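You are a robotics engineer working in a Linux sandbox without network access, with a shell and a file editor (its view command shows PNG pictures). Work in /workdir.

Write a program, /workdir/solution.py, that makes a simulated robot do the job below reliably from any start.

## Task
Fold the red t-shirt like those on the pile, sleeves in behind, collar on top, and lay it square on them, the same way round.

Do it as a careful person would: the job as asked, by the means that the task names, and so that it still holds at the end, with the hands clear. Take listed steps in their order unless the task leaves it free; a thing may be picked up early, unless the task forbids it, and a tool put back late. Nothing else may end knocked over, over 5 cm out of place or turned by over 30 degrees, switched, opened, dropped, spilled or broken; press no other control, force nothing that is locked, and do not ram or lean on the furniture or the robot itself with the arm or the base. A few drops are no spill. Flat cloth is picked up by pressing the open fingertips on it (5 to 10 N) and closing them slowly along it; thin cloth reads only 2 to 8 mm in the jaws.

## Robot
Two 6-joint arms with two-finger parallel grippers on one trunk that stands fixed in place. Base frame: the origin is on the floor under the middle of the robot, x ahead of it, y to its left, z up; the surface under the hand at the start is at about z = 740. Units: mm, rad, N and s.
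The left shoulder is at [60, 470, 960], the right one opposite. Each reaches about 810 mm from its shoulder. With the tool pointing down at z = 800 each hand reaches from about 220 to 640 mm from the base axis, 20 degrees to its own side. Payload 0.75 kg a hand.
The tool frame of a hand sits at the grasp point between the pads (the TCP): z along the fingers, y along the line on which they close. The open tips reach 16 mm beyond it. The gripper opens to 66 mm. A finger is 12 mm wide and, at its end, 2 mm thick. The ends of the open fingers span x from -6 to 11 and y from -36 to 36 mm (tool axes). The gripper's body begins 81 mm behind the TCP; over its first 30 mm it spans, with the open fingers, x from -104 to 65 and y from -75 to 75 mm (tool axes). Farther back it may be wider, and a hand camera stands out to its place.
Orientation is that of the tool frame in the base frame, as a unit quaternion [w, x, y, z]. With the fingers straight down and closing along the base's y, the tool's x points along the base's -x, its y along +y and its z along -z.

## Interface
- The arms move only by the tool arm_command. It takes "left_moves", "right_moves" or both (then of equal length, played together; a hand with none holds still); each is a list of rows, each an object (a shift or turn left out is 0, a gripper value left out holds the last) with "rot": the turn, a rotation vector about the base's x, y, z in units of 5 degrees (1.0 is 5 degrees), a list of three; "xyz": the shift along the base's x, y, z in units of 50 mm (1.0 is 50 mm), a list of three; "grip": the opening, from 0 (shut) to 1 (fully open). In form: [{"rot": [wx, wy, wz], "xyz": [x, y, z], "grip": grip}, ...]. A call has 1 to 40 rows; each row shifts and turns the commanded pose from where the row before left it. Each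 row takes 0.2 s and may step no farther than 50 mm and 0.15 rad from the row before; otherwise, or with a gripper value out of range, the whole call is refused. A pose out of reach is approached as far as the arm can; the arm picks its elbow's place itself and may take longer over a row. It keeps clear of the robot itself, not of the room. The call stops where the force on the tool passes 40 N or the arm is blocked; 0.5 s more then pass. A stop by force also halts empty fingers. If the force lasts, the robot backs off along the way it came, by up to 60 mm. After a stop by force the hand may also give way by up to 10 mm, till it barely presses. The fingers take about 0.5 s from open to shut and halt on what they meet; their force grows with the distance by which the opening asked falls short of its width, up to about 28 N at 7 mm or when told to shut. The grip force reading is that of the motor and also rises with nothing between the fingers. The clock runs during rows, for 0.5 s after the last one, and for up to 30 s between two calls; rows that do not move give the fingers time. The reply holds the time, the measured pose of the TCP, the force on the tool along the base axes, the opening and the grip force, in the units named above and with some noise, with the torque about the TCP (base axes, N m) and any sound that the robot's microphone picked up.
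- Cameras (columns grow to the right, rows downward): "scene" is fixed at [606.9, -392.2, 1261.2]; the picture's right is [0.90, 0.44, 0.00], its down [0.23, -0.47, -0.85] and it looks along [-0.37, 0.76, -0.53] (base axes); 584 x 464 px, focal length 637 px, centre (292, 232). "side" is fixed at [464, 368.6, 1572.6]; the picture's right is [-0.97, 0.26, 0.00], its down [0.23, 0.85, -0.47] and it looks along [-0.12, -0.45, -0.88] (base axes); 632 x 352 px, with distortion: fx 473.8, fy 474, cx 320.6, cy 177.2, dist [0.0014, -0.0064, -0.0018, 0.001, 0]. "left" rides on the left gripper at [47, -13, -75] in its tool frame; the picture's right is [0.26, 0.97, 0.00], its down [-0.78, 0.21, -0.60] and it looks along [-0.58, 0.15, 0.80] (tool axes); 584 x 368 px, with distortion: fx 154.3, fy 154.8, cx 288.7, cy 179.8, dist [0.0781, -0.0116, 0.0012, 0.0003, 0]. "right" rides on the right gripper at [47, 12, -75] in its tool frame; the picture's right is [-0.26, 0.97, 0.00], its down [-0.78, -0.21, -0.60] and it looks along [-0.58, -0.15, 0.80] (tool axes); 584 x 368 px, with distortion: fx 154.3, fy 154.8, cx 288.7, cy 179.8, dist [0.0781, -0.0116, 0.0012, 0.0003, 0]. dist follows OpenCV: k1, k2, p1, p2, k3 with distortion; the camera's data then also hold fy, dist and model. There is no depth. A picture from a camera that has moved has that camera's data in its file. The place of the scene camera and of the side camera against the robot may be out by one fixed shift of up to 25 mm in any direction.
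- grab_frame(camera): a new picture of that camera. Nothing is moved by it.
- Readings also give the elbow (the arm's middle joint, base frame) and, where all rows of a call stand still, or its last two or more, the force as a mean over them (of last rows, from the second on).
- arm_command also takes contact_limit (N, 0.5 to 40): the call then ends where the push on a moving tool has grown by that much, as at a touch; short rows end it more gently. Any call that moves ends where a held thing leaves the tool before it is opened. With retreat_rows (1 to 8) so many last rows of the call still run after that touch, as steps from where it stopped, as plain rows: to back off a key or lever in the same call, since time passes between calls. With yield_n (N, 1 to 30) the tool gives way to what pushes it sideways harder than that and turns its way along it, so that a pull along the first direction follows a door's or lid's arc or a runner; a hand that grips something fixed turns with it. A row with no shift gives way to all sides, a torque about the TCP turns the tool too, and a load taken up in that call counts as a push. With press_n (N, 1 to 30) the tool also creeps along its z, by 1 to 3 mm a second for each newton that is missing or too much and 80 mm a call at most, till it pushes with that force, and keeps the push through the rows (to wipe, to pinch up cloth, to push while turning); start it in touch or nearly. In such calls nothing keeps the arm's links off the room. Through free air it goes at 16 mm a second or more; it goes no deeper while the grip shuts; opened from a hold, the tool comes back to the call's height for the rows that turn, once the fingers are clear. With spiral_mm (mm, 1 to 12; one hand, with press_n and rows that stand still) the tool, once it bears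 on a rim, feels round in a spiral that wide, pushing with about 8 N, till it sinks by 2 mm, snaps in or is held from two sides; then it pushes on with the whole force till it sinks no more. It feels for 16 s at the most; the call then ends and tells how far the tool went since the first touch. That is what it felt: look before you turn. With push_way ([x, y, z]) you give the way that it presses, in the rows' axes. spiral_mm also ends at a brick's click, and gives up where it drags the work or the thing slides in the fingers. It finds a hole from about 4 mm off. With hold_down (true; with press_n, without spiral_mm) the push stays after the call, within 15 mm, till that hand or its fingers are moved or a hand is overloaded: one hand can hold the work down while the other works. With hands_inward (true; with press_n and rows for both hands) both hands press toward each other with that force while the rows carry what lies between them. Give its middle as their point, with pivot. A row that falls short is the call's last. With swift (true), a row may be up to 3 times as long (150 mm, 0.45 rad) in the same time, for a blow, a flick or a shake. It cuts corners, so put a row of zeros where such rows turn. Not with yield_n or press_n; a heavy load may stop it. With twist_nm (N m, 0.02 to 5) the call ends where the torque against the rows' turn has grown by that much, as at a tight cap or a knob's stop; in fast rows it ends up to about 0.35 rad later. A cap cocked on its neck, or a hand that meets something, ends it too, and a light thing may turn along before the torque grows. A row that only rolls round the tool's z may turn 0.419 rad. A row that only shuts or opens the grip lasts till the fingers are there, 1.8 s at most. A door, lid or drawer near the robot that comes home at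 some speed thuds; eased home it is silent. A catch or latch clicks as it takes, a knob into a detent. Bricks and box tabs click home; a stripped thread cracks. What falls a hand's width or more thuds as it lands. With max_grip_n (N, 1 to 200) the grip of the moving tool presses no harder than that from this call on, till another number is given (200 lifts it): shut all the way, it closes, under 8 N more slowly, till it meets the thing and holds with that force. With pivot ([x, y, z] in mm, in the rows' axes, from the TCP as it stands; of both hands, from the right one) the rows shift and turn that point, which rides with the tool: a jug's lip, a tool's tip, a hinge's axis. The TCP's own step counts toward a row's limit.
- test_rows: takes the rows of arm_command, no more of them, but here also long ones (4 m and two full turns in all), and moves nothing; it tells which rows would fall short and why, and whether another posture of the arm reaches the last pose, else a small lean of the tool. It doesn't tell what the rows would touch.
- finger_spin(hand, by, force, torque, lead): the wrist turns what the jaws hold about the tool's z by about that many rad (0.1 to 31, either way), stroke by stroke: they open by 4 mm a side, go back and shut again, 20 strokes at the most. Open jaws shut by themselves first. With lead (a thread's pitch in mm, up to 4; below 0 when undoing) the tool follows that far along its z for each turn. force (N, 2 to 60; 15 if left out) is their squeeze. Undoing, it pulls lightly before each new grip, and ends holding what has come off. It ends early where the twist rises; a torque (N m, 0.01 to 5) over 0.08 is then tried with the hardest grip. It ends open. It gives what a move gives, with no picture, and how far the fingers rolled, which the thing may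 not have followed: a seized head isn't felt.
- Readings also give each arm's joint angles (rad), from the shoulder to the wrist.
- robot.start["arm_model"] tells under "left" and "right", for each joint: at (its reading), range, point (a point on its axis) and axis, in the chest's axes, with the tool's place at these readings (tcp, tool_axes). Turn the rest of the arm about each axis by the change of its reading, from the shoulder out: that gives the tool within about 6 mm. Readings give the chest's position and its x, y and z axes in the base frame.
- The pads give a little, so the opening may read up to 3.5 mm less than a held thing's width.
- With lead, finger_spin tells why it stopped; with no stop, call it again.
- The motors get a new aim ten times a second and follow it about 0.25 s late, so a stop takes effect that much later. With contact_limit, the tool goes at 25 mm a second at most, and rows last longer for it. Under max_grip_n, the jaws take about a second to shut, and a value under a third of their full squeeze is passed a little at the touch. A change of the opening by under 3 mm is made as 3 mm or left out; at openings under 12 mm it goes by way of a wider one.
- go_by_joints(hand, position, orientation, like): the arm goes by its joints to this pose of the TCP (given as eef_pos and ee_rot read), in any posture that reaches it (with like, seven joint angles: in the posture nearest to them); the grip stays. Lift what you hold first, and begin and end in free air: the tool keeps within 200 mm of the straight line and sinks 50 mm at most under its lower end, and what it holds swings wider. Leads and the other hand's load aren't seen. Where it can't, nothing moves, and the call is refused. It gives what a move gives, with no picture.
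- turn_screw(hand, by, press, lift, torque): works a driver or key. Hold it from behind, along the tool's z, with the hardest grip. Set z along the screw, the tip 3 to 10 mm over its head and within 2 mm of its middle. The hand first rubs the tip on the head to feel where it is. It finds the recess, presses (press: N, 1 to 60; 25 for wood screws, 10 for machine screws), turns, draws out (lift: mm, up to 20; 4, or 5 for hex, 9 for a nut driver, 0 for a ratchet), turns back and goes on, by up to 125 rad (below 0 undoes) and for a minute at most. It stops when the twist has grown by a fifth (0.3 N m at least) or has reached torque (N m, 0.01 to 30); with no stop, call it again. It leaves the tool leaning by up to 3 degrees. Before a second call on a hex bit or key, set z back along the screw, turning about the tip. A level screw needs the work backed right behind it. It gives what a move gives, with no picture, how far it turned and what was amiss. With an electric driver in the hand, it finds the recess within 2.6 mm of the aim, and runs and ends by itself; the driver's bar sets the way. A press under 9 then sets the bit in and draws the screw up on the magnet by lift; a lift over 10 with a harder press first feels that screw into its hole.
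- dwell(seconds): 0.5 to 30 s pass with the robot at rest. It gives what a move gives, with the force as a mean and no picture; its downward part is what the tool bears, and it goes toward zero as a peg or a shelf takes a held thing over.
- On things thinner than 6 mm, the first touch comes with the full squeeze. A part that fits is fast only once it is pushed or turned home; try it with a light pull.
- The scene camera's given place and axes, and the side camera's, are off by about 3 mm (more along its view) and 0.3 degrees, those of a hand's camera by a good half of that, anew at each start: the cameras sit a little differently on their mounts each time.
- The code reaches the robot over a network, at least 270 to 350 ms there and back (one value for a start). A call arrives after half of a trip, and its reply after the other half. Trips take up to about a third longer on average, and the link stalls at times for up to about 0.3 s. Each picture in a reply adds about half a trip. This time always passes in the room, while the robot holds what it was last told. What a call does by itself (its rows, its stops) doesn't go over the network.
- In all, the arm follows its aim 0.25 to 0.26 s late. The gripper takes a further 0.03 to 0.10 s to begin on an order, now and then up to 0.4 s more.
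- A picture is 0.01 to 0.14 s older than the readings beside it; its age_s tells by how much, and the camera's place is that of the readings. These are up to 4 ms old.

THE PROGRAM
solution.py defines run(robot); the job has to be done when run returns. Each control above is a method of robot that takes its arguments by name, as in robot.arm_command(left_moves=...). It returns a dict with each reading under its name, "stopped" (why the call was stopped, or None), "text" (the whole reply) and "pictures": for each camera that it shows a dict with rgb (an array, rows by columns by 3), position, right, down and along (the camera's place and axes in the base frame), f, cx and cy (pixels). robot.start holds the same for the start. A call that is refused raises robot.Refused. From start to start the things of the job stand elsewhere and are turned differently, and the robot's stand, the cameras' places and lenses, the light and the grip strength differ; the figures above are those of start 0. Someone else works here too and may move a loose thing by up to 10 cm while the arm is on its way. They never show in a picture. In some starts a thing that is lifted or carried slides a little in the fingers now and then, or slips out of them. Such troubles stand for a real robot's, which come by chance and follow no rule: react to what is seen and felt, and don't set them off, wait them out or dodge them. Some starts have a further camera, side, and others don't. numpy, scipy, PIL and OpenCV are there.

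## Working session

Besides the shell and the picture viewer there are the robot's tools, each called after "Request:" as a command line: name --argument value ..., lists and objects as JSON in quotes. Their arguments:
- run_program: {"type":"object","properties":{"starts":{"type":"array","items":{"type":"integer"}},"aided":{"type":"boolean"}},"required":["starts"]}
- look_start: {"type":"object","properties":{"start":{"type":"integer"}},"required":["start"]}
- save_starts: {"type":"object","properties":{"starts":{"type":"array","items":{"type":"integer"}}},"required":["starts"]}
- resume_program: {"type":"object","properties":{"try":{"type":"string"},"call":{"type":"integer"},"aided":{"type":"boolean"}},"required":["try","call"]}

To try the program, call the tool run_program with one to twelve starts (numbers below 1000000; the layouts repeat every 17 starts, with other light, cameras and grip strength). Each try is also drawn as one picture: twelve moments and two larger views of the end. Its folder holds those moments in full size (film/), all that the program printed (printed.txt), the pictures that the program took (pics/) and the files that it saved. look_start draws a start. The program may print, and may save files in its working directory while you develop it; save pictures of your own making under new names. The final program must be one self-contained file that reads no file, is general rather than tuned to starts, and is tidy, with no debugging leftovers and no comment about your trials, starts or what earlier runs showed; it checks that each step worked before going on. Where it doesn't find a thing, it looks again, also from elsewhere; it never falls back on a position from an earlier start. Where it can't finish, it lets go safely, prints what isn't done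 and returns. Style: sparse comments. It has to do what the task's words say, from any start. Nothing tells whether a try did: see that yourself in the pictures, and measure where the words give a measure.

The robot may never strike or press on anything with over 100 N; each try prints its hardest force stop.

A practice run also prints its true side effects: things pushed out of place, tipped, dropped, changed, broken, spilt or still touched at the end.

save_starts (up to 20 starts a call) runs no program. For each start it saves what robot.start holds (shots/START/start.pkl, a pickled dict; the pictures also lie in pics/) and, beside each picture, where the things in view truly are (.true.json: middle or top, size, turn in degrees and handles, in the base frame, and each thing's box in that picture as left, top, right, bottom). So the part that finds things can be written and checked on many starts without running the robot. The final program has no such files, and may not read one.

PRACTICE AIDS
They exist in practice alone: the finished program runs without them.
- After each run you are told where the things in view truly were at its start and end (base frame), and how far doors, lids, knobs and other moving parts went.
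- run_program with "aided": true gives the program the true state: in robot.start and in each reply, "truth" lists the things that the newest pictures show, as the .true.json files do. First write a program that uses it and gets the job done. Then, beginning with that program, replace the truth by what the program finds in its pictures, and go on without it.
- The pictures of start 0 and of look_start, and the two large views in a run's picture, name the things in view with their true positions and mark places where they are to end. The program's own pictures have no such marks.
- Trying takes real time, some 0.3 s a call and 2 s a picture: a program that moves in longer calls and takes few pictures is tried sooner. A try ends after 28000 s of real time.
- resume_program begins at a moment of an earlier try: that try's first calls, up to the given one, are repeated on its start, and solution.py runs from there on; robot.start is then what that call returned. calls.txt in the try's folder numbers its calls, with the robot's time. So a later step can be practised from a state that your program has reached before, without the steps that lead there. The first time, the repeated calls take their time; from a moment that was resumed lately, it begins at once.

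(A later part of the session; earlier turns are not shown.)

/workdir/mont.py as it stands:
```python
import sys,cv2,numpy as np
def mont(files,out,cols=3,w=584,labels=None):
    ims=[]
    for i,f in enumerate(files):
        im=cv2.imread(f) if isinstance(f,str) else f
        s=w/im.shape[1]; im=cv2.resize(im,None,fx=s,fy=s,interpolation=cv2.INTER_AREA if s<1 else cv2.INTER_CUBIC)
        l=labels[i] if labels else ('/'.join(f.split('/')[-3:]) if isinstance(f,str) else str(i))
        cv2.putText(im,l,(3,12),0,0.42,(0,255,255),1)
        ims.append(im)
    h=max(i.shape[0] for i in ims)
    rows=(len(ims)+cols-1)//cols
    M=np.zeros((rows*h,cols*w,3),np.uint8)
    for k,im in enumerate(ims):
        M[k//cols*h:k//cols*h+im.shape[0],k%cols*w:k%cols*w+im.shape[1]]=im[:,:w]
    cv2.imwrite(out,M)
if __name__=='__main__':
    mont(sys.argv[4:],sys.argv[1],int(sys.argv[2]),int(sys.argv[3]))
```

Request:
run_program --starts '[0,1,2,3,4,5,6,7,8,9,11,12]' --aided true

```text
start 0: the program ran to its end; ended at 197 s after 100 calls; force stops 0; side effects: none; picture: runs/009_start0/film.png
truly, at the start (base frame, mm): red t-shirt middle [514.0, 132.0, 742.0], its own corners (two of the hem, then the upper outer ends) [[226.0, 266.0, 742.0], [290.0, -93.0, 743.0], [687.0, -117.0, 743.0], [591.0, 424.0, 743.0]], the middle of its top edge [735.0, 170.0, 742.0], 100% lying open; folded red t-shirt middle [463.0, 547.0, 771.0], turned -72.0 degrees; folded red t-shirt middle [473.0, 560.0, 750.0], turned -74.0 degrees
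truly, at the end (base frame, mm): red t-shirt middle [461.0, 527.0, 792.0], its own corners (two of the hem, then the upper outer ends) [[463.0, 692.0, 754.0], [550.0, 403.0, 742.0], [601.0, 502.0, 779.0], [506.0, 569.0, 787.0]], the middle of its top edge [579.0, 518.0, 794.0], 33% lying open

start 1: the program ran to its end; ended at 207 s after 112 calls; force stops 0; side effects: none; picture: runs/009_start1/film.png
truly, at the start (base frame, mm): red t-shirt middle [514.0, 132.0, 742.0], its own corners (two of the hem, then the upper outer ends) [[226.0, 266.0, 742.0], [290.0, -93.0, 743.0], [687.0, -117.0, 743.0], [591.0, 424.0, 743.0]], the middle of its top edge [735.0, 170.0, 742.0], 100% lying open; folded red t-shirt middle [402.0, 564.0, 771.0], turned -78.0 degrees; folded red t-shirt middle [413.0, 577.0, 750.0], turned -81.0 degrees
truly, at the end (base frame, mm): red t-shirt middle [400.0, 562.0, 792.0], its own corners (two of the hem, then the upper outer ends) [[460.0, 617.0, 783.0], [514.0, 564.0, 788.0], [442.0, 622.0, 792.0], [437.0, 606.0, 788.0]], the middle of its top edge [520.0, 581.0, 784.0], 30% lying open

start 2: the program ran to its end; ended at 205 s after 103 calls; force stops 0; side effects: none; picture: runs/009_start2/film.png
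truly, at the start (base frame, mm): red t-shirt middle [514.0, 132.0, 742.0], its own corners (two of the hem, then the upper outer ends) [[226.0, 266.0, 742.0], [290.0, -93.0, 743.0], [687.0, -117.0, 743.0], [591.0, 424.0, 743.0]], the middle of its top edge [735.0, 170.0, 742.0], 100% lying open; folded red t-shirt middle [375.0, 581.0, 771.0], turned -83.0 degrees; folded red t-shirt middle [387.0, 590.0, 750.0], turned -86.0 degrees
truly, at the end (base frame, mm): red t-shirt middle [365.0, 584.0, 794.0], its own corners (two of the hem, then the upper outer ends) [[447.0, 643.0, 789.0], [482.0, 512.0, 786.0], [436.0, 625.0, 788.0], [425.0, 617.0, 787.0]], the middle of its top edge [491.0, 572.0, 792.0], 29% lying open

start 3: the program ran to its end; ended at 199 s after 100 calls; force stops 0; side effects: none; picture: runs/009_start3/film.png
truly, at the start (base frame, mm): red t-shirt middle [514.0, 132.0, 742.0], its own corners (two of the hem, then the upper outer ends) [[226.0, 266.0, 742.0], [290.0, -93.0, 743.0], [687.0, -117.0, 743.0], [591.0, 424.0, 743.0]], the middle of its top edge [735.0, 170.0, 742.0], 100% lying open; folded red t-shirt middle [411.0, 574.0, 771.0], turned -89.0 degrees; folded red t-shirt middle [420.0, 577.0, 750.0], turned -92.0 degrees
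truly, at the end (base frame, mm): red t-shirt middle [402.0, 560.0, 793.0], its own corners (two of the hem, then the upper outer ends) [[502.0, 659.0, 787.0], [503.0, 529.0, 791.0], [476.0, 588.0, 791.0], [459.0, 562.0, 787.0]], the middle of its top edge [528.0, 555.0, 783.0], 29% lying open

start 4: the program ran to its end; ended at 174 s after 90 calls; force stops 0; side effects: none; picture: runs/009_start4/film.png
truly, at the start (base frame, mm): red t-shirt middle [514.0, 132.0, 742.0], its own corners (two of the hem, then the upper outer ends) [[226.0, 266.0, 742.0], [290.0, -93.0, 743.0], [687.0, -116.0, 743.0], [591.0, 424.0, 743.0]], the middle of its top edge [734.0, 171.0, 742.0], 100% lying open; folded red t-shirt middle [417.0, 566.0, 771.0], turned -93.0 degrees; folded red t-shirt middle [426.0, 566.0, 750.0], turned -96.0 degrees
truly, at the end (base frame, mm): red t-shirt middle [410.0, 538.0, 787.0], its own corners (two of the hem, then the upper outer ends) [[491.0, 543.0, 783.0], [503.0, 405.0, 756.0], [504.0, 499.0, 791.0], [466.0, 573.0, 796.0]], the middle of its top edge [520.0, 566.0, 784.0], 29% lying open

start 5: the program ran to its end; ended at 209 s after 102 calls; force stops 0; side effects: none; picture: runs/009_start5/film.png
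truly, at the start (base frame, mm): red t-shirt middle [514.0, 132.0, 742.0], its own corners (two of the hem, then the upper outer ends) [[226.0, 266.0, 742.0], [290.0, -93.0, 743.0], [687.0, -117.0, 743.0], [591.0, 424.0, 743.0]], the middle of its top edge [735.0, 170.0, 742.0], 100% lying open; folded red t-shirt middle [503.0, 555.0, 771.0], turned -70.0 degrees; folded red t-shirt middle [511.0, 567.0, 750.0], turned -72.0 degrees
truly, at the end (base frame, mm): red t-shirt middle [491.0, 553.0, 795.0], its own corners (two of the hem, then the upper outer ends) [[557.0, 604.0, 783.0], [607.0, 496.0, 786.0], [549.0, 595.0, 807.0], [551.0, 590.0, 796.0]], the middle of its top edge [609.0, 556.0, 786.0], 27% lying open

start 6: the program ran to its end; ended at 154 s after 87 calls; force stops 0; side effects: none; picture: runs/009_start6/film.png
truly, at the start (base frame, mm): red t-shirt middle [514.0, 132.0, 742.0], its own corners (two of the hem, then the upper outer ends) [[226.0, 266.0, 742.0], [290.0, -93.0, 743.0], [687.0, -117.0, 743.0], [591.0, 424.0, 743.0]], the middle of its top edge [735.0, 170.0, 742.0], 100% lying open; folded red t-shirt middle [401.0, 537.0, 771.0], turned -71.0 degrees; folded red t-shirt middle [410.0, 549.0, 750.0], turned -74.0 degrees
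truly, at the end (base frame, mm): red t-shirt middle [446.0, 60.0, 747.0], its own corners (two of the hem, then the upper outer ends) [[194.0, 43.0, 742.0], [214.0, -9.0, 742.0], [555.0, 132.0, 745.0], [550.0, 32.0, 741.0]], the middle of its top edge [652.0, 107.0, 742.0], 48% lying open; folded red t-shirt middle [401.0, 537.0, 771.0], turned -71.0 degrees
Not done: the shirt does not slide

start 7: the program ran to its end; ended at 189 s after 104 calls; force stops 0; side effects: none; picture: runs/009_start7/film.png
truly, at the start (base frame, mm): red t-shirt middle [514.0, 132.0, 742.0], its own corners (two of the hem, then the upper outer ends) [[226.0, 266.0, 742.0], [290.0, -93.0, 743.0], [687.0, -117.0, 743.0], [591.0, 424.0, 743.0]], the middle of its top edge [735.0, 170.0, 742.0], 100% lying open; folded red t-shirt middle [450.0, 574.0, 771.0], turned -92.0 degrees; folded red t-shirt middle [459.0, 576.0, 750.0], turned -94.0 degrees
truly, at the end (base frame, mm): red t-shirt middle [434.0, 575.0, 795.0], its own corners (two of the hem, then the upper outer ends) [[532.0, 651.0, 783.0], [544.0, 499.0, 787.0], [512.0, 587.0, 788.0], [463.0, 575.0, 791.0]], the middle of its top edge [554.0, 553.0, 783.0], 29% lying open

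start 8: the program ran to its end; ended at 184 s after 95 calls; force stops 0; side effects: none; picture: runs/009_start8/film.png
truly, at the start (base frame, mm): red t-shirt middle [514.0, 132.0, 742.0], its own corners (two of the hem, then the upper outer ends) [[226.0, 266.0, 742.0], [290.0, -93.0, 743.0], [687.0, -117.0, 743.0], [591.0, 424.0, 743.0]], the middle of its top edge [735.0, 170.0, 742.0], 100% lying open; folded red t-shirt middle [398.0, 556.0, 771.0], turned -89.0 degrees
truly, at the end (base frame, mm): red t-shirt middle [392.0, 558.0, 793.0], its own corners (two of the hem, then the upper outer ends) [[477.0, 648.0, 783.0], [493.0, 441.0, 780.0], [481.0, 539.0, 788.0], [457.0, 574.0, 787.0]], the middle of its top edge [517.0, 540.0, 783.0], 32% lying open

start 9: the program ran to its end; ended at 188 s after 95 calls; force stops 1, the hardest at 40 N; side effects: none; picture: runs/009_start9/film.png
truly, at the start (base frame, mm): red t-shirt middle [514.0, 132.0, 742.0], its own corners (two of the hem, then the upper outer ends) [[226.0, 266.0, 742.0], [290.0, -93.0, 743.0], [687.0, -117.0, 743.0], [591.0, 424.0, 743.0]], the middle of its top edge [735.0, 170.0, 742.0], 100% lying open; folded red t-shirt middle [388.0, 559.0, 771.0], turned -89.0 degrees; folded red t-shirt middle [397.0, 563.0, 750.0], turned -91.0 degrees
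truly, at the end (base frame, mm): red t-shirt middle [395.0, 37.0, 752.0], its own corners (two of the hem, then the upper outer ends) [[472.0, 125.0, 744.0], [499.0, -10.0, 748.0], [457.0, 63.0, 748.0], [480.0, 104.0, 760.0]], the middle of its top edge [524.0, 11.0, 742.0], 33% lying open

start 11: the program ran to its end; ended at 228 s after 123 calls; force stops 0; side effects: none; picture: runs/009_start11/film.png
truly, at the start (base frame, mm): red t-shirt middle [514.0, 132.0, 742.0], its own corners (two of the hem, then the upper outer ends) [[226.0, 266.0, 742.0], [290.0, -93.0, 743.0], [687.0, -117.0, 743.0], [591.0, 424.0, 743.0]], the middle of its top edge [735.0, 170.0, 742.0], 100% lying open; folded red t-shirt middle [417.0, 552.0, 771.0], turned -80.0 degrees; folded red t-shirt middle [428.0, 565.0, 750.0], turned -83.0 degrees
truly, at the end (base frame, mm): red t-shirt middle [409.0, 553.0, 793.0], its own corners (two of the hem, then the upper outer ends) [[504.0, 654.0, 789.0], [519.0, 445.0, 742.0], [508.0, 450.0, 767.0], [455.0, 562.0, 786.0]], the middle of its top edge [521.0, 561.0, 788.0], 31% lying open

start 12: the program ran to its end; ended at 241 s after 128 calls; force stops 1, the hardest at 40 N; side effects: none; picture: runs/009_start12/film.png
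truly, at the start (base frame, mm): red t-shirt middle [514.0, 132.0, 742.0], its own corners (two of the hem, then the upper outer ends) [[226.0, 266.0, 742.0], [290.0, -93.0, 743.0], [687.0, -117.0, 743.0], [591.0, 424.0, 743.0]], the middle of its top edge [735.0, 170.0, 742.0], 100% lying open; folded red t-shirt middle [533.0, 557.0, 771.0], turned -81.0 degrees; folded red t-shirt middle [545.0, 569.0, 750.0], turned -84.0 degrees
truly, at the end (base frame, mm): red t-shirt middle [384.0, 37.0, 751.0], its own corners (two of the hem, then the upper outer ends) [[513.0, 112.0, 744.0], [527.0, -30.0, 755.0], [422.0, 58.0, 750.0], [406.0, 10.0, 745.0]], the middle of its top edge [495.0, 25.0, 747.0], 30% lying open
```

```bash
cd /workdir; ls runs/009_start0; cat > stage.py <<'E'
import sys,glob,cv2,numpy as np
from mont import mont
# stage.py run starts|all pattern cols width [last]
run,ss,pat,cols,w=sys.argv[1:6]
ds=sorted(glob.glob(f'runs/{int(run):03d}_start*'),key=lambda d:int(d.split('start')[1])) if ss=='all' else [f'runs/{int(run):03d}_start{s}' for s in ss.split(',')]
fs=[]
for d in ds:
    for p in pat.split(','):
        p,*i=p.split(':');g=sorted(glob.glob(f'{d}/m*_{p}.png'))
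        if i: fs+=[g[int(i[0])] if g else None]
        else: fs+=g
mont([f or np.zeros((50,50,3),'u1') for f in fs],'v/a.png',int(cols),int(w),labels=[f.split('start')[1][:-4] if f else '' for f in fs])
E
python3 stage.py 9 all f2:0,f2:-1,f3:0,end:0 8 235
```

```text
calls.txt
film
film.png
log.txt
m00_f0.png
m01_f0.png
m02_f1.png
m03_f2.png
m04_f2.png
m05_f2.png
m06_f3.png
m07_end.png
pics
printed.txt
solution.py
```

View /workdir/v/a.png

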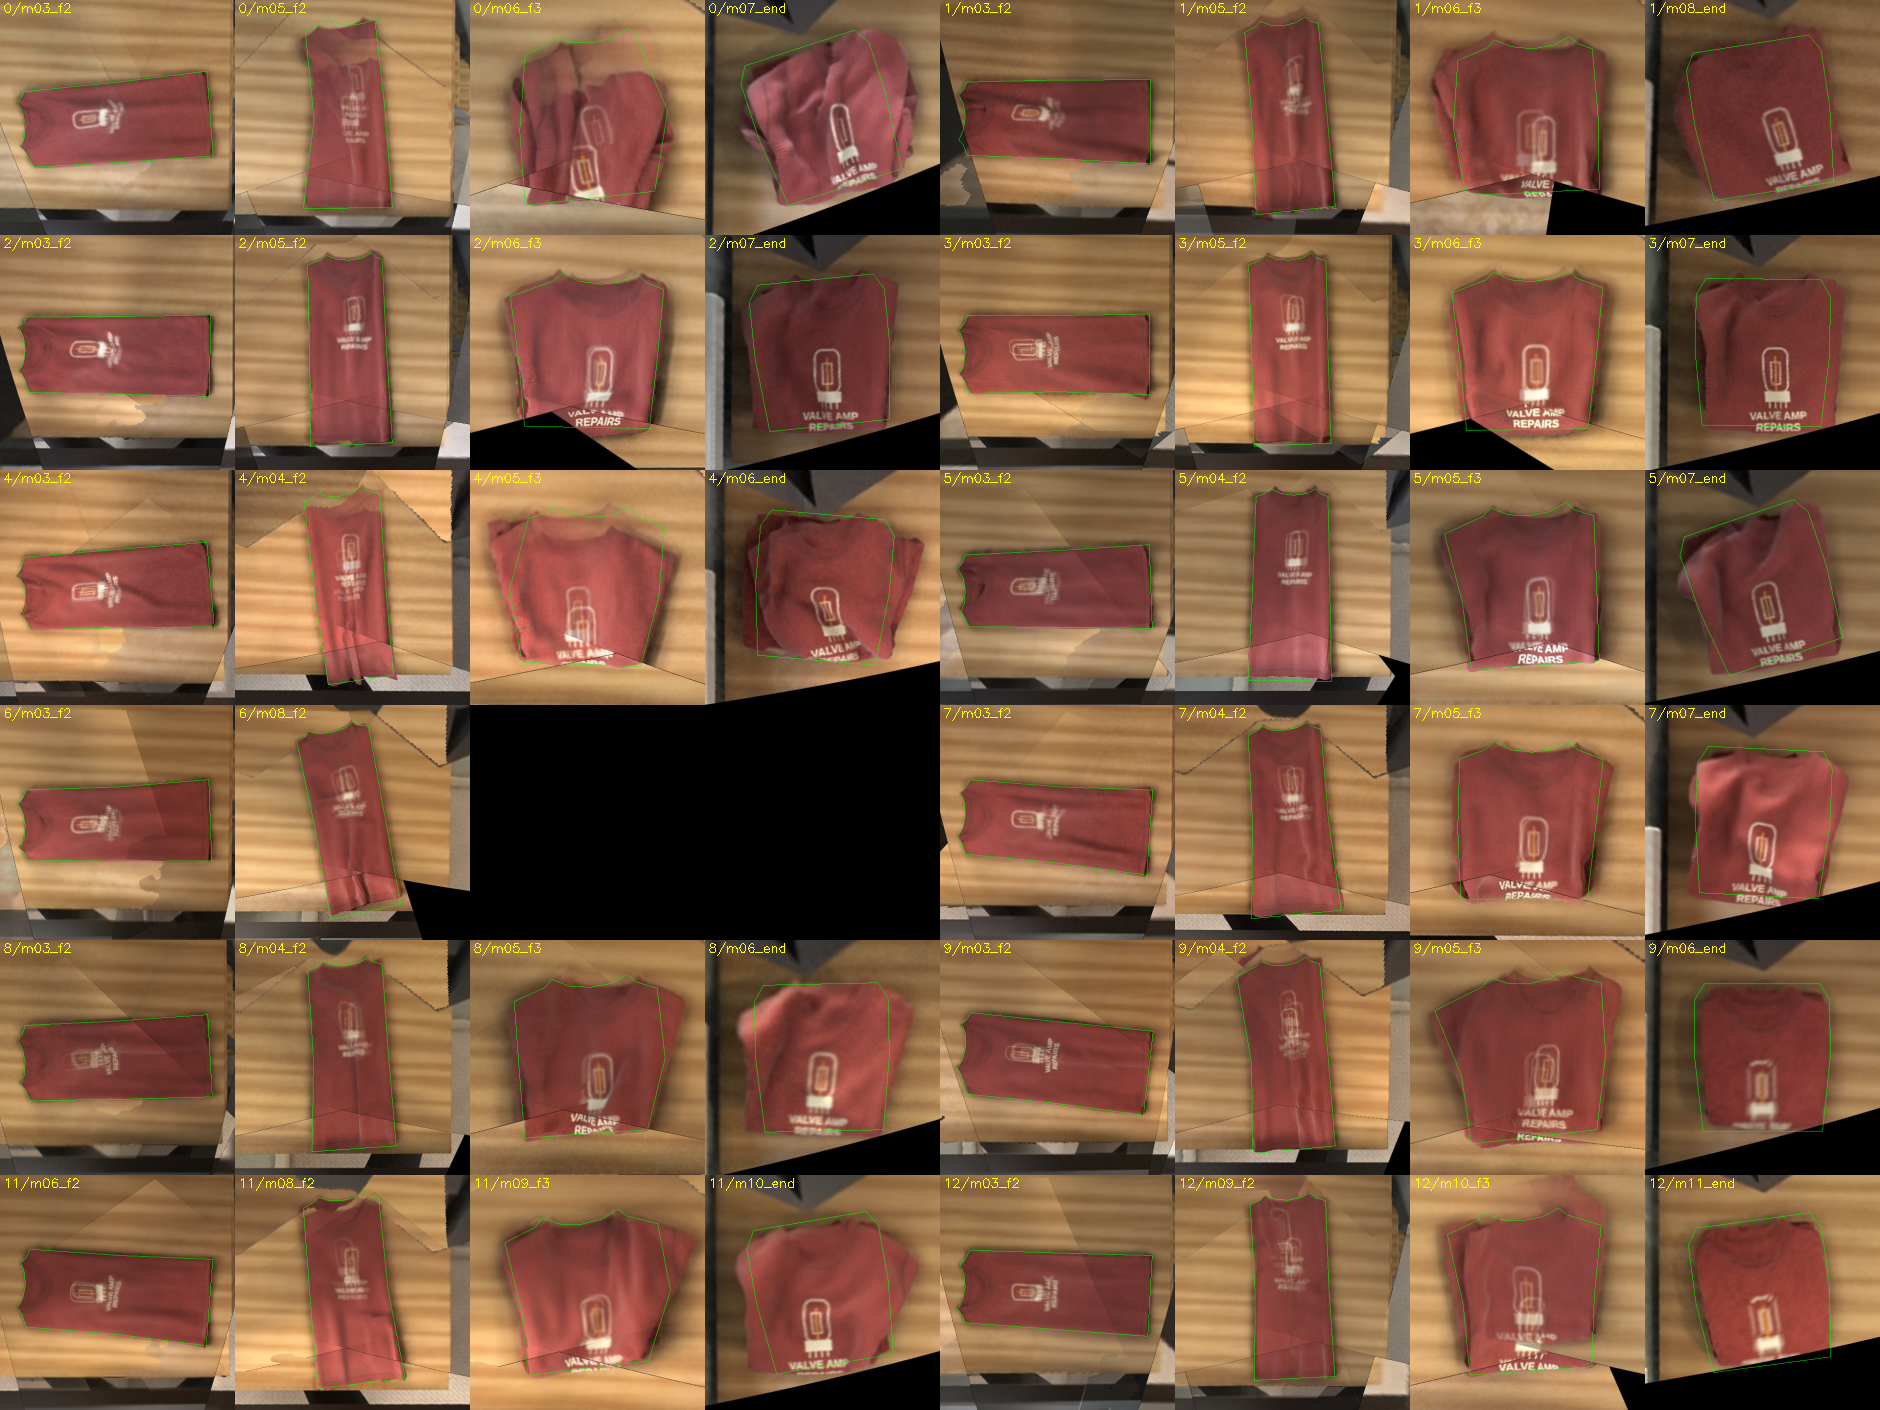

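```bash
cd /workdir; cut -c1-210 runs/009_start0/log.txt | grep -v "folded red" | sed 's/real=[0-9]* //' | sed -n '1,200p' | sed "s/'name': 'red t-shirt', //"
```

```text
LAYOUT 0 {} cams ['scene', 'right', 'left', 'side']
  shoot        t=4.3  | l [ 450.   517.8 1131.9] e[ 0.  -2.2  1.9] Fz -4.6 w 0.0 20.6 | r [ 403.3 -249.  1125. ] e[ 3.3  1.  -5. ] Fz -0.1 w 0.0 21.2
  shoot        t=10.3  | l [ 435.6  423.3 1124.3] e[ 5.6  3.3 -5.7] Fz 2.1 w 0.0 20.2 | r [ 403.1 -249.1 1125.8] e[ 3.1  0.9 -4.2] Fz -0.4 w 0.0 21.9
SHIRT survey 0 [487.7 130.1   9.6   0.  100.  100.  100.  100.  100.  100. ] [0.98, 0.97, 4.5]  table [ 174.6  864.7 -201.   747.9   -0.5]
  TRUTH {'centre': [514.0, 132.0, 742.0], 'corners': [[226.0, 266.0, 742.0], [290.0, -93.0, 743.0], [687.0, -117.0, 743.0], [591.0, 424.0, 743.0]], 'top_z': 747.0, 'own_corners': [[226.0,
PILE [454.2 545.1  18.3 224.8 207.6] [0.98, 0.98]
  slide        t=16.6  | l [598.5 250.3 833.4] e[-10.6  -1.7   3.4] Fz 1.1 w 52.8 0.0 | r [328.2  39.6 832.7] e[-1.9 -3.   2.7] Fz 0.1 w 52.8 0.0
  slide        t=18.4  | l [600.2 250.3 759.1] e[-8.9 -1.7  9.1] Fz 3.0 w 52.8 0.7 | r [329.   39.1 762.7] e[-1.1 -3.5 12.7] Fz 7.7 w 52.5 0.1
  slide        t=22.3  | l [334.8 209.7 757.7] e[-3.1  0.1  7.7] Fz 5.6 w 52.8 0.1 | r [508.4 -88.9 761.2] e[-5.3  2.8 11.2] Fz 7.9 w 52.8 0.0
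  slide        t=24.2  | l [328.1 211.6 837.2] e[-9.8  2.  -2.8] Fz -3.1 w 52.8 0.1 | r [507.  -95.9 817.4] e[ -6.7  -4.2 -22.6] Fz -2.0 w 52.8 0.0
  shoot        t=27.9  | l [ 421.2  415.7 1138.5] e[-8.8 -4.3  8.5] Fz -3.1 w 0.0 22.0 | r [ 406.  -246.6 1121.7] e[ 6.   3.4 -8.3] Fz -3.6 w 0.0 21.3
SHIRT look 0 [430.8  87.7  93.2   0.  100.  100.  100.  100.  100.  100. ] [0.99, 0.98, 0.0]  table [ 174.6  864.7 -201.   747.9   -0.5]
  TRUTH {'centre': [439.0, 102.0, 742.0], 'corners': [[163.0, 212.0, 730.0], [276.0, -167.0, 742.0], [633.0, -145.0, 742.0], [705.0, 243.0, 742.0]], 'top_z': 751.0, 'own_corners': [[276.0
  pinch        t=32.9  | l [325.  289.8 831.5] e[ 3.5 -0.2  6.5] Fz 2.8 w 46.5 0.0 | r [ 333.2 -140.4  845.5] e[-6.8 -4.7 20.5] Fz 2.1 w 45.5 0.1
  pinch        t=34.8  | l [326.5 287.7 758.4] e[ 5.  -2.3  8.4] Fz 16.1 w 43.2 1.7 | r [ 332.5 -140.9  767.6] e[-7.5 -5.2 17.6] Fz 2.2 w 45.5 0.0
  pinch        t=47.6  | l [325.3 287.5 758.4] e[ 3.8 -2.5  8.4] Fz 8.8 w 3.6 11.1 | r [ 332.2 -140.2  760.1] e[-7.8 -4.5 10.1] Fz 8.0 w 0.0 6.2
  pinch        t=49.0  | r [ 331.  -142.4  760.5] e[-9.  -6.7  2.5] Fz 3.4 w 11.6 0.1
  pinch        t=50.7  | r [ 327.6 -146.5  784.3] e[-12.4 -10.8  -8.7] Fz -3.3 w 25.7 0.0
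  pinch        t=52.3  | r [ 326.7 -147.   784.8] e[-13.3 -11.3  -8.2] Fz -2.9 w 55.8 0.2
  pinch        t=54.0  | r [ 332.7 -140.3  761.1] e[-7.3 -4.6 11.1] Fz 7.0 w 55.8 0.7
  pinch        t=61.8  | r [ 332.5 -140.3  760.2] e[-7.5 -4.6 10.2] Fz 9.1 w 3.6 10.9
  fold_side    t=64.4  | l [469.  295.5 938.1] e[-2.2 -5.   0.1] Fz -1.3 w 3.6 11.4 | r [ 479.8 -138.8  939.5] e[-10.2  -5.6   1.5] Fz -2.0 w 3.6 10.1
  fold_side    t=67.2  | l [300.5 293.7 774.6] e[-0.9  0.6 -1.4] Fz -2.1 w 3.6 11.2 | r [ 312.5 -148.   770.2] e[-7.7 -7.5 -5.8] Fz -2.0 w 3.6 9.9
  let_go       t=68.9  | l [299.5 294.1 774.1] e[-1.9  1.  -2.9] Fz -3.5 w 25.7 0.1 | r [ 310.6 -150.3  770.5] e[-9.6 -9.8 -6.5] Fz -2.3 w 25.4 0.1
  let_go       t=70.7  | l [297.1 296.3 842.6] e[-4.3  3.2 -4.4] Fz -3.8 w 25.7 0.1 | r [ 307.5 -152.2  837.6] e[-12.7 -11.7  -9.4] Fz -3.4 w 25.4 0.1
  shoot        t=74.3  | l [ 432.2  417.5 1133.3] e[ 2.2 -2.5  3.3] Fz -3.9 w 0.0 22.1 | r [ 394.5 -252.3 1126.3] e[-5.5 -2.3 -3.7] Fz -0.7 w 0.0 22.2
SHIRT look 1 [388.   80.6  95.4   1.8 116.8 109.4  99.5 100.  100.  100. ] [0.98, 0.98, 0.0]  table [ 174.6  864.7 -201.   747.9   -0.5]
  TRUTH {'centre': [424.0, 100.0, 744.0], 'corners': [[277.0, 293.0, 755.0], [304.0, -168.0, 747.0], [598.0, -140.0, 748.0], [656.0, 252.0, 742.0]], 'top_z': 761.0, 'own_corners': [[347.0
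  pinch        t=79.5  | l [465.3 296.8 831.6] e[2.1 0.3 6.6] Fz 1.3 w 46.5 0.0 | r [ 501.3 -133.3  831.7] e[-6.6 -6.2  6.7] Fz 0.1 w 46.5 0.0
  pinch        t=81.1  | l [465.9 296.4 758.9] e[ 2.7 -0.1  8.9] Fz 6.6 w 46.5 0.5 | r [ 504.1 -130.5  760.7] e[-3.8 -3.4 10.7] Fz 4.0 w 46.5 0.0
  pinch        t=84.9  | l [465.  294.9 758.3] e[ 1.8 -1.6  8.3] Fz 8.5 w 3.3 20.7 | r [ 504.2 -129.5  759.9] e[-3.7 -2.4  9.9] Fz 6.9 w 3.3 27.8
  fold_side    t=87.5  | l [330.8 285.1 936. ] e[ 2.3 -1.3 -2. ] Fz -1.4 w 3.0 20.2 | r [ 372.  -147.3  927.6] e[ -2.1  -2.  -10.4] Fz -0.6 w 3.3 27.6
  fold_side    t=90.2  | l [459.3 300.5 781.4] e[-3.5 -0.   5.4] Fz 0.1 w 3.0 20.8 | r [ 500.3 -134.1  777.8] e[-8.  -3.   1.8] Fz 0.1 w 3.3 27.8
  let_go       t=91.8  | l [459.5 300.8 781.3] e[-3.3  0.3  4.3] Fz 1.3 w 26.1 0.1 | r [ 501.4 -133.9  778.9] e[-6.9 -2.8  1.9] Fz 1.6 w 26.4 0.2
  let_go       t=93.5  | l [455.6 302.4 832.8] e[ -7.2   1.9 -14.2] Fz -3.0 w 26.1 0.1 | r [ 497.8 -137.   823.7] e[-10.5  -5.9 -23.3] Fz -2.3 w 26.4 0.1
  shoot        t=97.0  | l [ 434.5  419.5 1126.3] e[ 4.5 -0.5 -3.7] Fz -2.5 w 0.0 20.7 | r [ 401.2 -250.3 1122.3] e[ 1.2 -0.3 -7.7] Fz -2.8 w 0.0 20.6
SHIRT look 2 [412.7  80.5  94.3   3.5 116.  114.8 110.8 100.1  89.1  83.5] [0.98, 0.98, 0.0]  table [ 174.6  864.7 -201.   747.9   -0.5]
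  TRUTH {'centre': [410.0, 99.0, 747.0], 'corners': [[295.0, 296.0, 750.0], [322.0, -163.0, 752.0], [536.0, -141.0, 751.0], [482.0, 325.0, 760.0]], 'top_z': 767.0, 'own_corners': [[358.0,
  slide        t=104.3  | l [337.  156.  834.2] e[0.1 1.  4.2] Fz 0.6 w 33.0 0.0 | r [455.2 -41.  841.3] e[-6.5 -4.9 11.3] Fz 2.3 w 33.0 0.0
  slide        t=106.1  | l [339.8 152.6 760.2] e[ 2.9 -2.4 10.2] Fz 7.3 w 33.0 0.3 | r [455.3 -40.  763.4] e[-6.4 -3.9 13.4] Fz 5.5 w 33.0 0.0
  slide        t=110.0  | l [525.3 113.4 759.6] e[1.8 0.2 9.6] Fz 7.6 w 33.0 0.1 | r [313.4  13.1 763.3] e[-1.7 -6.9 13.3] Fz 5.4 w 33.0 0.3
  slide        t=111.9  | l [518.7 117.4 811.1] e[ -4.8   4.2 -28.9] Fz -2.9 w 33.0 0.0 | r [307.7  11.2 824.4] e[ -7.4  -8.8 -15.6] Fz -3.2 w 33.0 0.1
  shoot        t=115.7  | l [ 406.6  326.1 1142.3] e[ 6.6 -3.9 -7.7] Fz -2.7 w 0.0 21.6 | r [ 348.  -166.2 1125.8] e[-2.   3.8 -4.2] Fz -3.0 w 0.0 21.6
SHIRT look 2 [429.3  50.1   1.3   6.3 129.2  95.  112.1  98.4  86.7  67.3] [0.89, 0.94, 0.0]  table [ 174.6  864.7 -201.   747.9   -0.5]
  TRUTH {'centre': [458.0, 61.0, 749.0], 'corners': [[220.0, 168.0, 751.0], [210.0, -56.0, 742.0], [681.0, -7.0, 752.0], [639.0, 179.0, 754.0]], 'top_z': 778.0, 'own_corners': [[217.0, 12
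  shoot        t=122.3  | l [ 425.   421.4 1143. ] e[-5.   1.4 13. ] Fz -0.5 w 0.0 21.9 | r [ 399.4 -250.6 1138.6] e[-0.6 -0.6  8.6] Fz -1.2 w 0.0 22.0
SHIRT look 2 [429.3  47.2   0.5   8.9 127.5  98.7 119.1  99.7  84.5  60.3] [0.97, 0.96, 0.0]  table [ 174.6  864.7 -201.   747.9   -0.5]
  TRUTH {'centre': [458.0, 61.0, 749.0], 'corners': [[220.0, 168.0, 751.0], [210.0, -56.0, 742.0], [681.0, -7.0, 752.0], [639.0, 179.0, 754.0]], 'top_z': 778.0, 'own_corners': [[217.0, 12
  pinch        t=130.8  | l [436.8 112.5 826.2] e[0.  0.5 1.2] Fz 1.8 w 51.8 0.0 | r [434.2  -5.8 830.4] e[-3.6 -2.6  5.4] Fz 2.7 w 52.5 0.0
  pinch        t=132.5  | l [437.  109.  757.4] e[ 0.2 -3.   7.4] Fz 7.1 w 51.8 0.0 | r [435.2  -3.2 768.5] e[-2.6  0.  18.5] Fz 11.9 w 52.5 0.1
  pinch        t=140.7  | l [436.7 108.9 757.3] e[-0.1 -3.1  7.3] Fz 7.6 w 4.0 27.4 | r [431.4  -3.4 765.9] e[-6.4 -0.2 15.9] Fz 8.3 w 2.6 6.0
  fold_across  t=143.7  | l [579.8  96.3 999.3] e[-5.2 -3.3 -5.7] Fz -0.6 w 4.0 28.6 | r [ 575.8  -20.5 1008.3] e[-9.2 -0.9  3.3] Fz -1.5 w 2.6 6.3
  TRUTH {'centre': [589.0, 43.0, 878.0], 'corners': [[547.0, 126.0, 841.0], [521.0, -40.0, 766.0], [670.0, -38.0, 774.0], [621.0, 143.0, 809.0]], 'top_z': 1015.0, 'own_corners': [[575.0, 
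  fold_across  t=148.3  | l [295.2  97.6 799.9] e[ 0.2 -2.   7.9] Fz 2.0 w 4.0 28.0 | r [291.7 -22.8 806.4] e[-3.3 -3.2 14.4] Fz 2.7 w 2.6 6.4
  let_go       t=149.9  | l [293.6  98.6 798. ] e[-1.4 -1.   5. ] Fz 1.0 w 25.7 0.0 | r [289.6 -22.9 805.1] e[-5.4 -3.3 12.1] Fz 1.6 w 26.4 0.0
  let_go       t=151.6  | l [290.  103.  850.3] e[ -5.    3.4 -12.7] Fz -4.0 w 25.7 0.2 | r [287.1 -28.4 853.9] e[-7.9 -8.8 -9.1] Fz -3.1 w 26.4 0.1
  shoot        t=156.0  | l [ 395.9  326.1 1153. ] e[-4.1 -3.9  3. ] Fz -3.6 w 0.0 21.6 | r [ 344.7 -167.  1132.1] e[-5.3  3.   2.1] Fz -3.8 w 0.0 19.4
SHIRT look 3 [268.4  25.5   6.2 239.6 129.  124.9 104.3  71.  103.3  67.3] [0.92, 0.96, 0.0] (array([388.4,  58.1,   3.6]), np.float64(99.96341771870385)) table [ 174.6  864.7 -201.   747.9   -0.5]
  TRUTH {'centre': [401.0, 49.0, 755.0], 'corners': [[270.0, 133.0, 770.0], [287.0, -27.0, 768.0], [524.0, -62.0, 743.0], [481.0, 154.0, 757.0]], 'top_z': 789.0, 'own_corners': [[463.0, 1
  shoot        t=161.3  | l [ 450.5  512.2 1132.6] e[-3.7 -2.9  2.6] Fz -1.2 w 0.0 21.5
PILE [453.7 544.8  18.  224.1 206.4] [0.97, 0.98]
  scoop        t=165.6  | l [381.5 153.7 861.5] e[-1.  -0.4  7.4] Fz 1.8 w 66.0 0.0
  scoop        t=167.4  | l [380.5 152.2 777.4] e[-2.  -1.9  9.3] Fz 15.2 w 65.7 0.1
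  scoop        t=171.1  | l [384.8 115.7 760.9] e[  0.7 -11.7  14. ] Fz 12.4 w 8.6 15.9
  TRUTH {'centre': [402.0, 46.0, 755.0], 'corners': [[281.0, 138.0, 767.0], [291.0, -30.0, 759.0], [529.0, -56.0, 751.0], [473.0, 155.0, 752.0]], 'top_z': 789.0, 'own_corners': [[437.0, 1
  stack        t=175.9  | l [491.5 410.8 848.4] e[-3.9 -5.6 -9.6] Fz -2.2 w 8.2 13.9
  TRUTH {'centre': [507.0, 357.0, 785.0], 'corners': [[390.0, 298.0, 763.0], [621.0, 247.0, 743.0], [654.0, 339.0, 748.0], [495.0, 484.0, 810.0]], 'top_z': 869.0, 'own_corners': [[495.0, 
  stack        t=180.1  | l [435.  597.7 825.5] e[-0.2 -4.1  7.5] Fz 2.2 w 8.2 14.4
  TRUTH {'centre': [462.0, 524.0, 796.0], 'corners': [[340.0, 593.0, 823.0], [406.0, 407.0, 789.0], [604.0, 484.0, 778.0], [474.0, 673.0, 833.0]], 'top_z': 847.0, 'own_corners': [[474.0, 
  let_go       t=182.6  | l [433.9 598.6 824.5] e[-1.3 -3.2  5.5] Fz 0.4 w 33.0 0.1
  let_go       t=184.3  | l [428.4 598.6 876.9] e[ -6.8  -3.2 -12.1] Fz -2.9 w 33.0 0.1
  shoot        t=187.6  | l [ 452.2  513.1 1127.5] e[-1.5 -1.7 -2.5] Fz -4.3 w 0.0 21.3
  shoot        t=191.8  | l [ 462.8  432.2 1084.2] e[-0.9 -2.6  4.2] Fz 2.2 w 0.0 20.9
  trace_end    t=195.7  | l [ 397.2  150.7 1001.9] e[-2.8  0.7  1.9] Fz -2.3 w 0.0 21.1
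  TRUTH {'centre': [461.0, 527.0, 792.0], 'corners': [[328.0, 605.0, 799.0], [405.0, 406.0, 788.0], [604.0, 484.0, 777.0], [463.0, 692.0, 754.0]], 'top_z': 833.0, 'own_corners': [[463.0, 
```

```bash
cd /workdir; for s in 9 12; do grep -E "scoop|stack" runs/009_start$s/log.txt | cut -c1-250; done; for s in 6 12; do grep -E "SHIRT" runs/009_start$s/log.txt | cut -c1-130; done
```

```text
  scoop        t=158.4 real=1338  | l [381.3 154.6 855.7] e[-9.4  2.1  1.6] Fz 1.0 w 65.8 0.0
  scoop        t=160.2 real=1342  | l [385.  152.  775.3] e[-5.7 -0.5  7.2] Fz 5.3 w 65.7 0.1
  scoop        t=161.8 real=1346 stopped in row 4 (left hand): the force on the tool passed its limit at 40 N (the readings are from after the stop); the commanded pose is now the measured one | l [388.2 148.4 775.2] e[-5.5 22.5 28.3] Fz -0.2 w 65.8 
  stack        t=166.3 real=1353  | l [380.  420.6 852.4] e[-4.  -3.7 -5.6] Fz -3.4 w 65.8 0.0
  stack        t=170.6 real=1358  | l [381.7 625.7 824.4] e[-1.9 -5.9  6.4] Fz 1.0 w 65.8 0.1
  scoop        t=211.0 real=1473  | l [395.9 146.2 859.7] e[-1.9  1.9  5.6] Fz 1.9 w 66.0 0.0
  scoop        t=212.8 real=1478  | l [394.8 144.8 772.6] e[-3.   0.5  4.5] Fz 1.0 w 66.0 0.0
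  scoop        t=214.6 real=1490 stopped in row 4 (left hand): the force on the tool passed its limit at 40 N (the readings are from after the stop); the commanded pose is now the measured one | l [398.5 137.1 769.5] e[-0.6 19.5 22.6] Fz 0.8 w 65.7 0
  stack        t=219.8 real=1514  | l [548.8 419.9 841.5] e[ -6.2  -2.4 -16.5] Fz -3.4 w 66.0 0.0
  stack        t=224.2 real=1520  | l [529.9 617.5 823.5] e[ 1.3 -2.1  5.5] Fz 2.5 w 66.0 0.0
SHIRT survey 0 [496.  133.1   9.4   0.  100.  100.  100.  100.  100.  100. ] [0.99, 0.99, 0.0]  table [ 182.6  875.5 -184.2  755.5
SHIRT look 0 [442.9  83.4  90.4   0.  100.  100.  100.  100.  100.  100. ] [0.98, 0.97, 0.0]  table [ 182.6  875.5 -184.2  755.5  
SHIRT look 1 [401.2  84.2  92.5   1.2 109.8  95.3  80.7 100.  100.  100. ] [0.98, 0.98, 0.0]  table [ 182.6  875.5 -184.2  755.5  
SHIRT look 2 [411.1  83.4  92.1   2.7 106.4  98.9  87.3 100.7  91.   92.1] [0.98, 0.97, 0.0]  table [ 182.6  875.5 -184.2  755.5  
SHIRT look 2 [414.9  53.2  12.7   4.8  96.   90.4  91.9  81.6  81.   95.4] [0.95, 0.97, 0.0]  table [ 182.6  875.5 -184.2  755.5  
SHIRT look 2 [414.7  53.9  12.    6.4 102.8  91.7  92.9  81.   84.   94.7] [0.95, 0.97, 0.0]  table [ 182.6  875.5 -184.2  755.5  
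SHIRT look 2 [414.5  53.4  12.4   7.6 107.   92.8  91.7  77.4  86.1  95. ] [0.94, 0.97, 0.0]  table [ 182.6  875.5 -184.2  755.5  
SHIRT look 2 [414.9  52.1  12.6   8.7 107.6  95.   92.   75.6  86.3  93.8] [0.94, 0.96, 0.0]  table [ 182.6  875.5 -184.2  755.5  
SHIRT look 2 [415.5  51.3  12.6   9.7 108.   96.2  93.2  74.5  84.5  93.4] [0.95, 0.96, 0.0]  table [ 182.6  875.5 -184.2  755.5  
SHIRT survey 0 [500.5 132.8  10.1   0.  100.  100.  100.  100.  100.  100. ] [0.99, 0.98, 30.5]  table [ 192.8  884.2 -191.6  747.
SHIRT look 0 [442.5  82.5  87.6   0.  100.  100.  100.  100.  100.  100. ] [0.99, 0.97, 0.0]  table [ 192.8  884.2 -191.6  747.   
SHIRT look 1 [393.2  87.8  87.1   1.3  92.5  88.2  83.8 100.  100.  100. ] [0.98, 0.97, 0.0]  table [ 192.8  884.2 -191.6  747.   
SHIRT look 2 [402.9  85.3  86.9   3.1  98.8  94.3  89.4 107.2 101.6  95.5] [0.98, 0.98, 0.0]  table [ 192.8  884.2 -191.6  747.   
SHIRT look 2 [420.9  54.4  15.4   5.1  81.2  87.6  96.1  70.6  98.8 102.1] [0.97, 0.99, 82.25]  table [ 192.8  884.2 -191.6  747. 
SHIRT look 2 [419.5  52.4  15.7   7.4  82.5  90.9  96.   67.7  96.2  98.4] [0.97, 0.99, 0.0]  table [ 192.8  884.2 -191.6  747.   
SHIRT look 2 [439.2  59.4   8.8   8.9  98.4  89.4  97.4  88.5 100.6  97.8] [0.96, 0.99, 113.25]  table [ 192.8  884.2 -191.6  747.
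SHIRT look 2 [430.2  58.    9.8  15.1 103.7  89.   93.   84.4 100.  100.1] [0.97, 0.97, 0.0]  table [ 192.8  884.2 -191.6  747.   
SHIRT look 2 [437.9  48.5   3.2  17.  108.3  95.5  94.4  96.1  94.7  98.6] [0.96, 0.98, 99.25]  table [ 192.8  884.2 -191.6  747. 
SHIRT look 2 [434.8  47.7   2.9  20.4 108.3  95.5  96.2  96.6  93.4  95.5] [0.98, 0.98, 0.0]  table [ 192.8  884.2 -191.6  747.   
SHIRT look 3 [276.9  36.6   4.  245.9  95.3  98.1 115.   91.6 103.2 120.9] [0.95, 0.99, 0.0] (array([402.6,  44.1,   2.7]), np.flo
```

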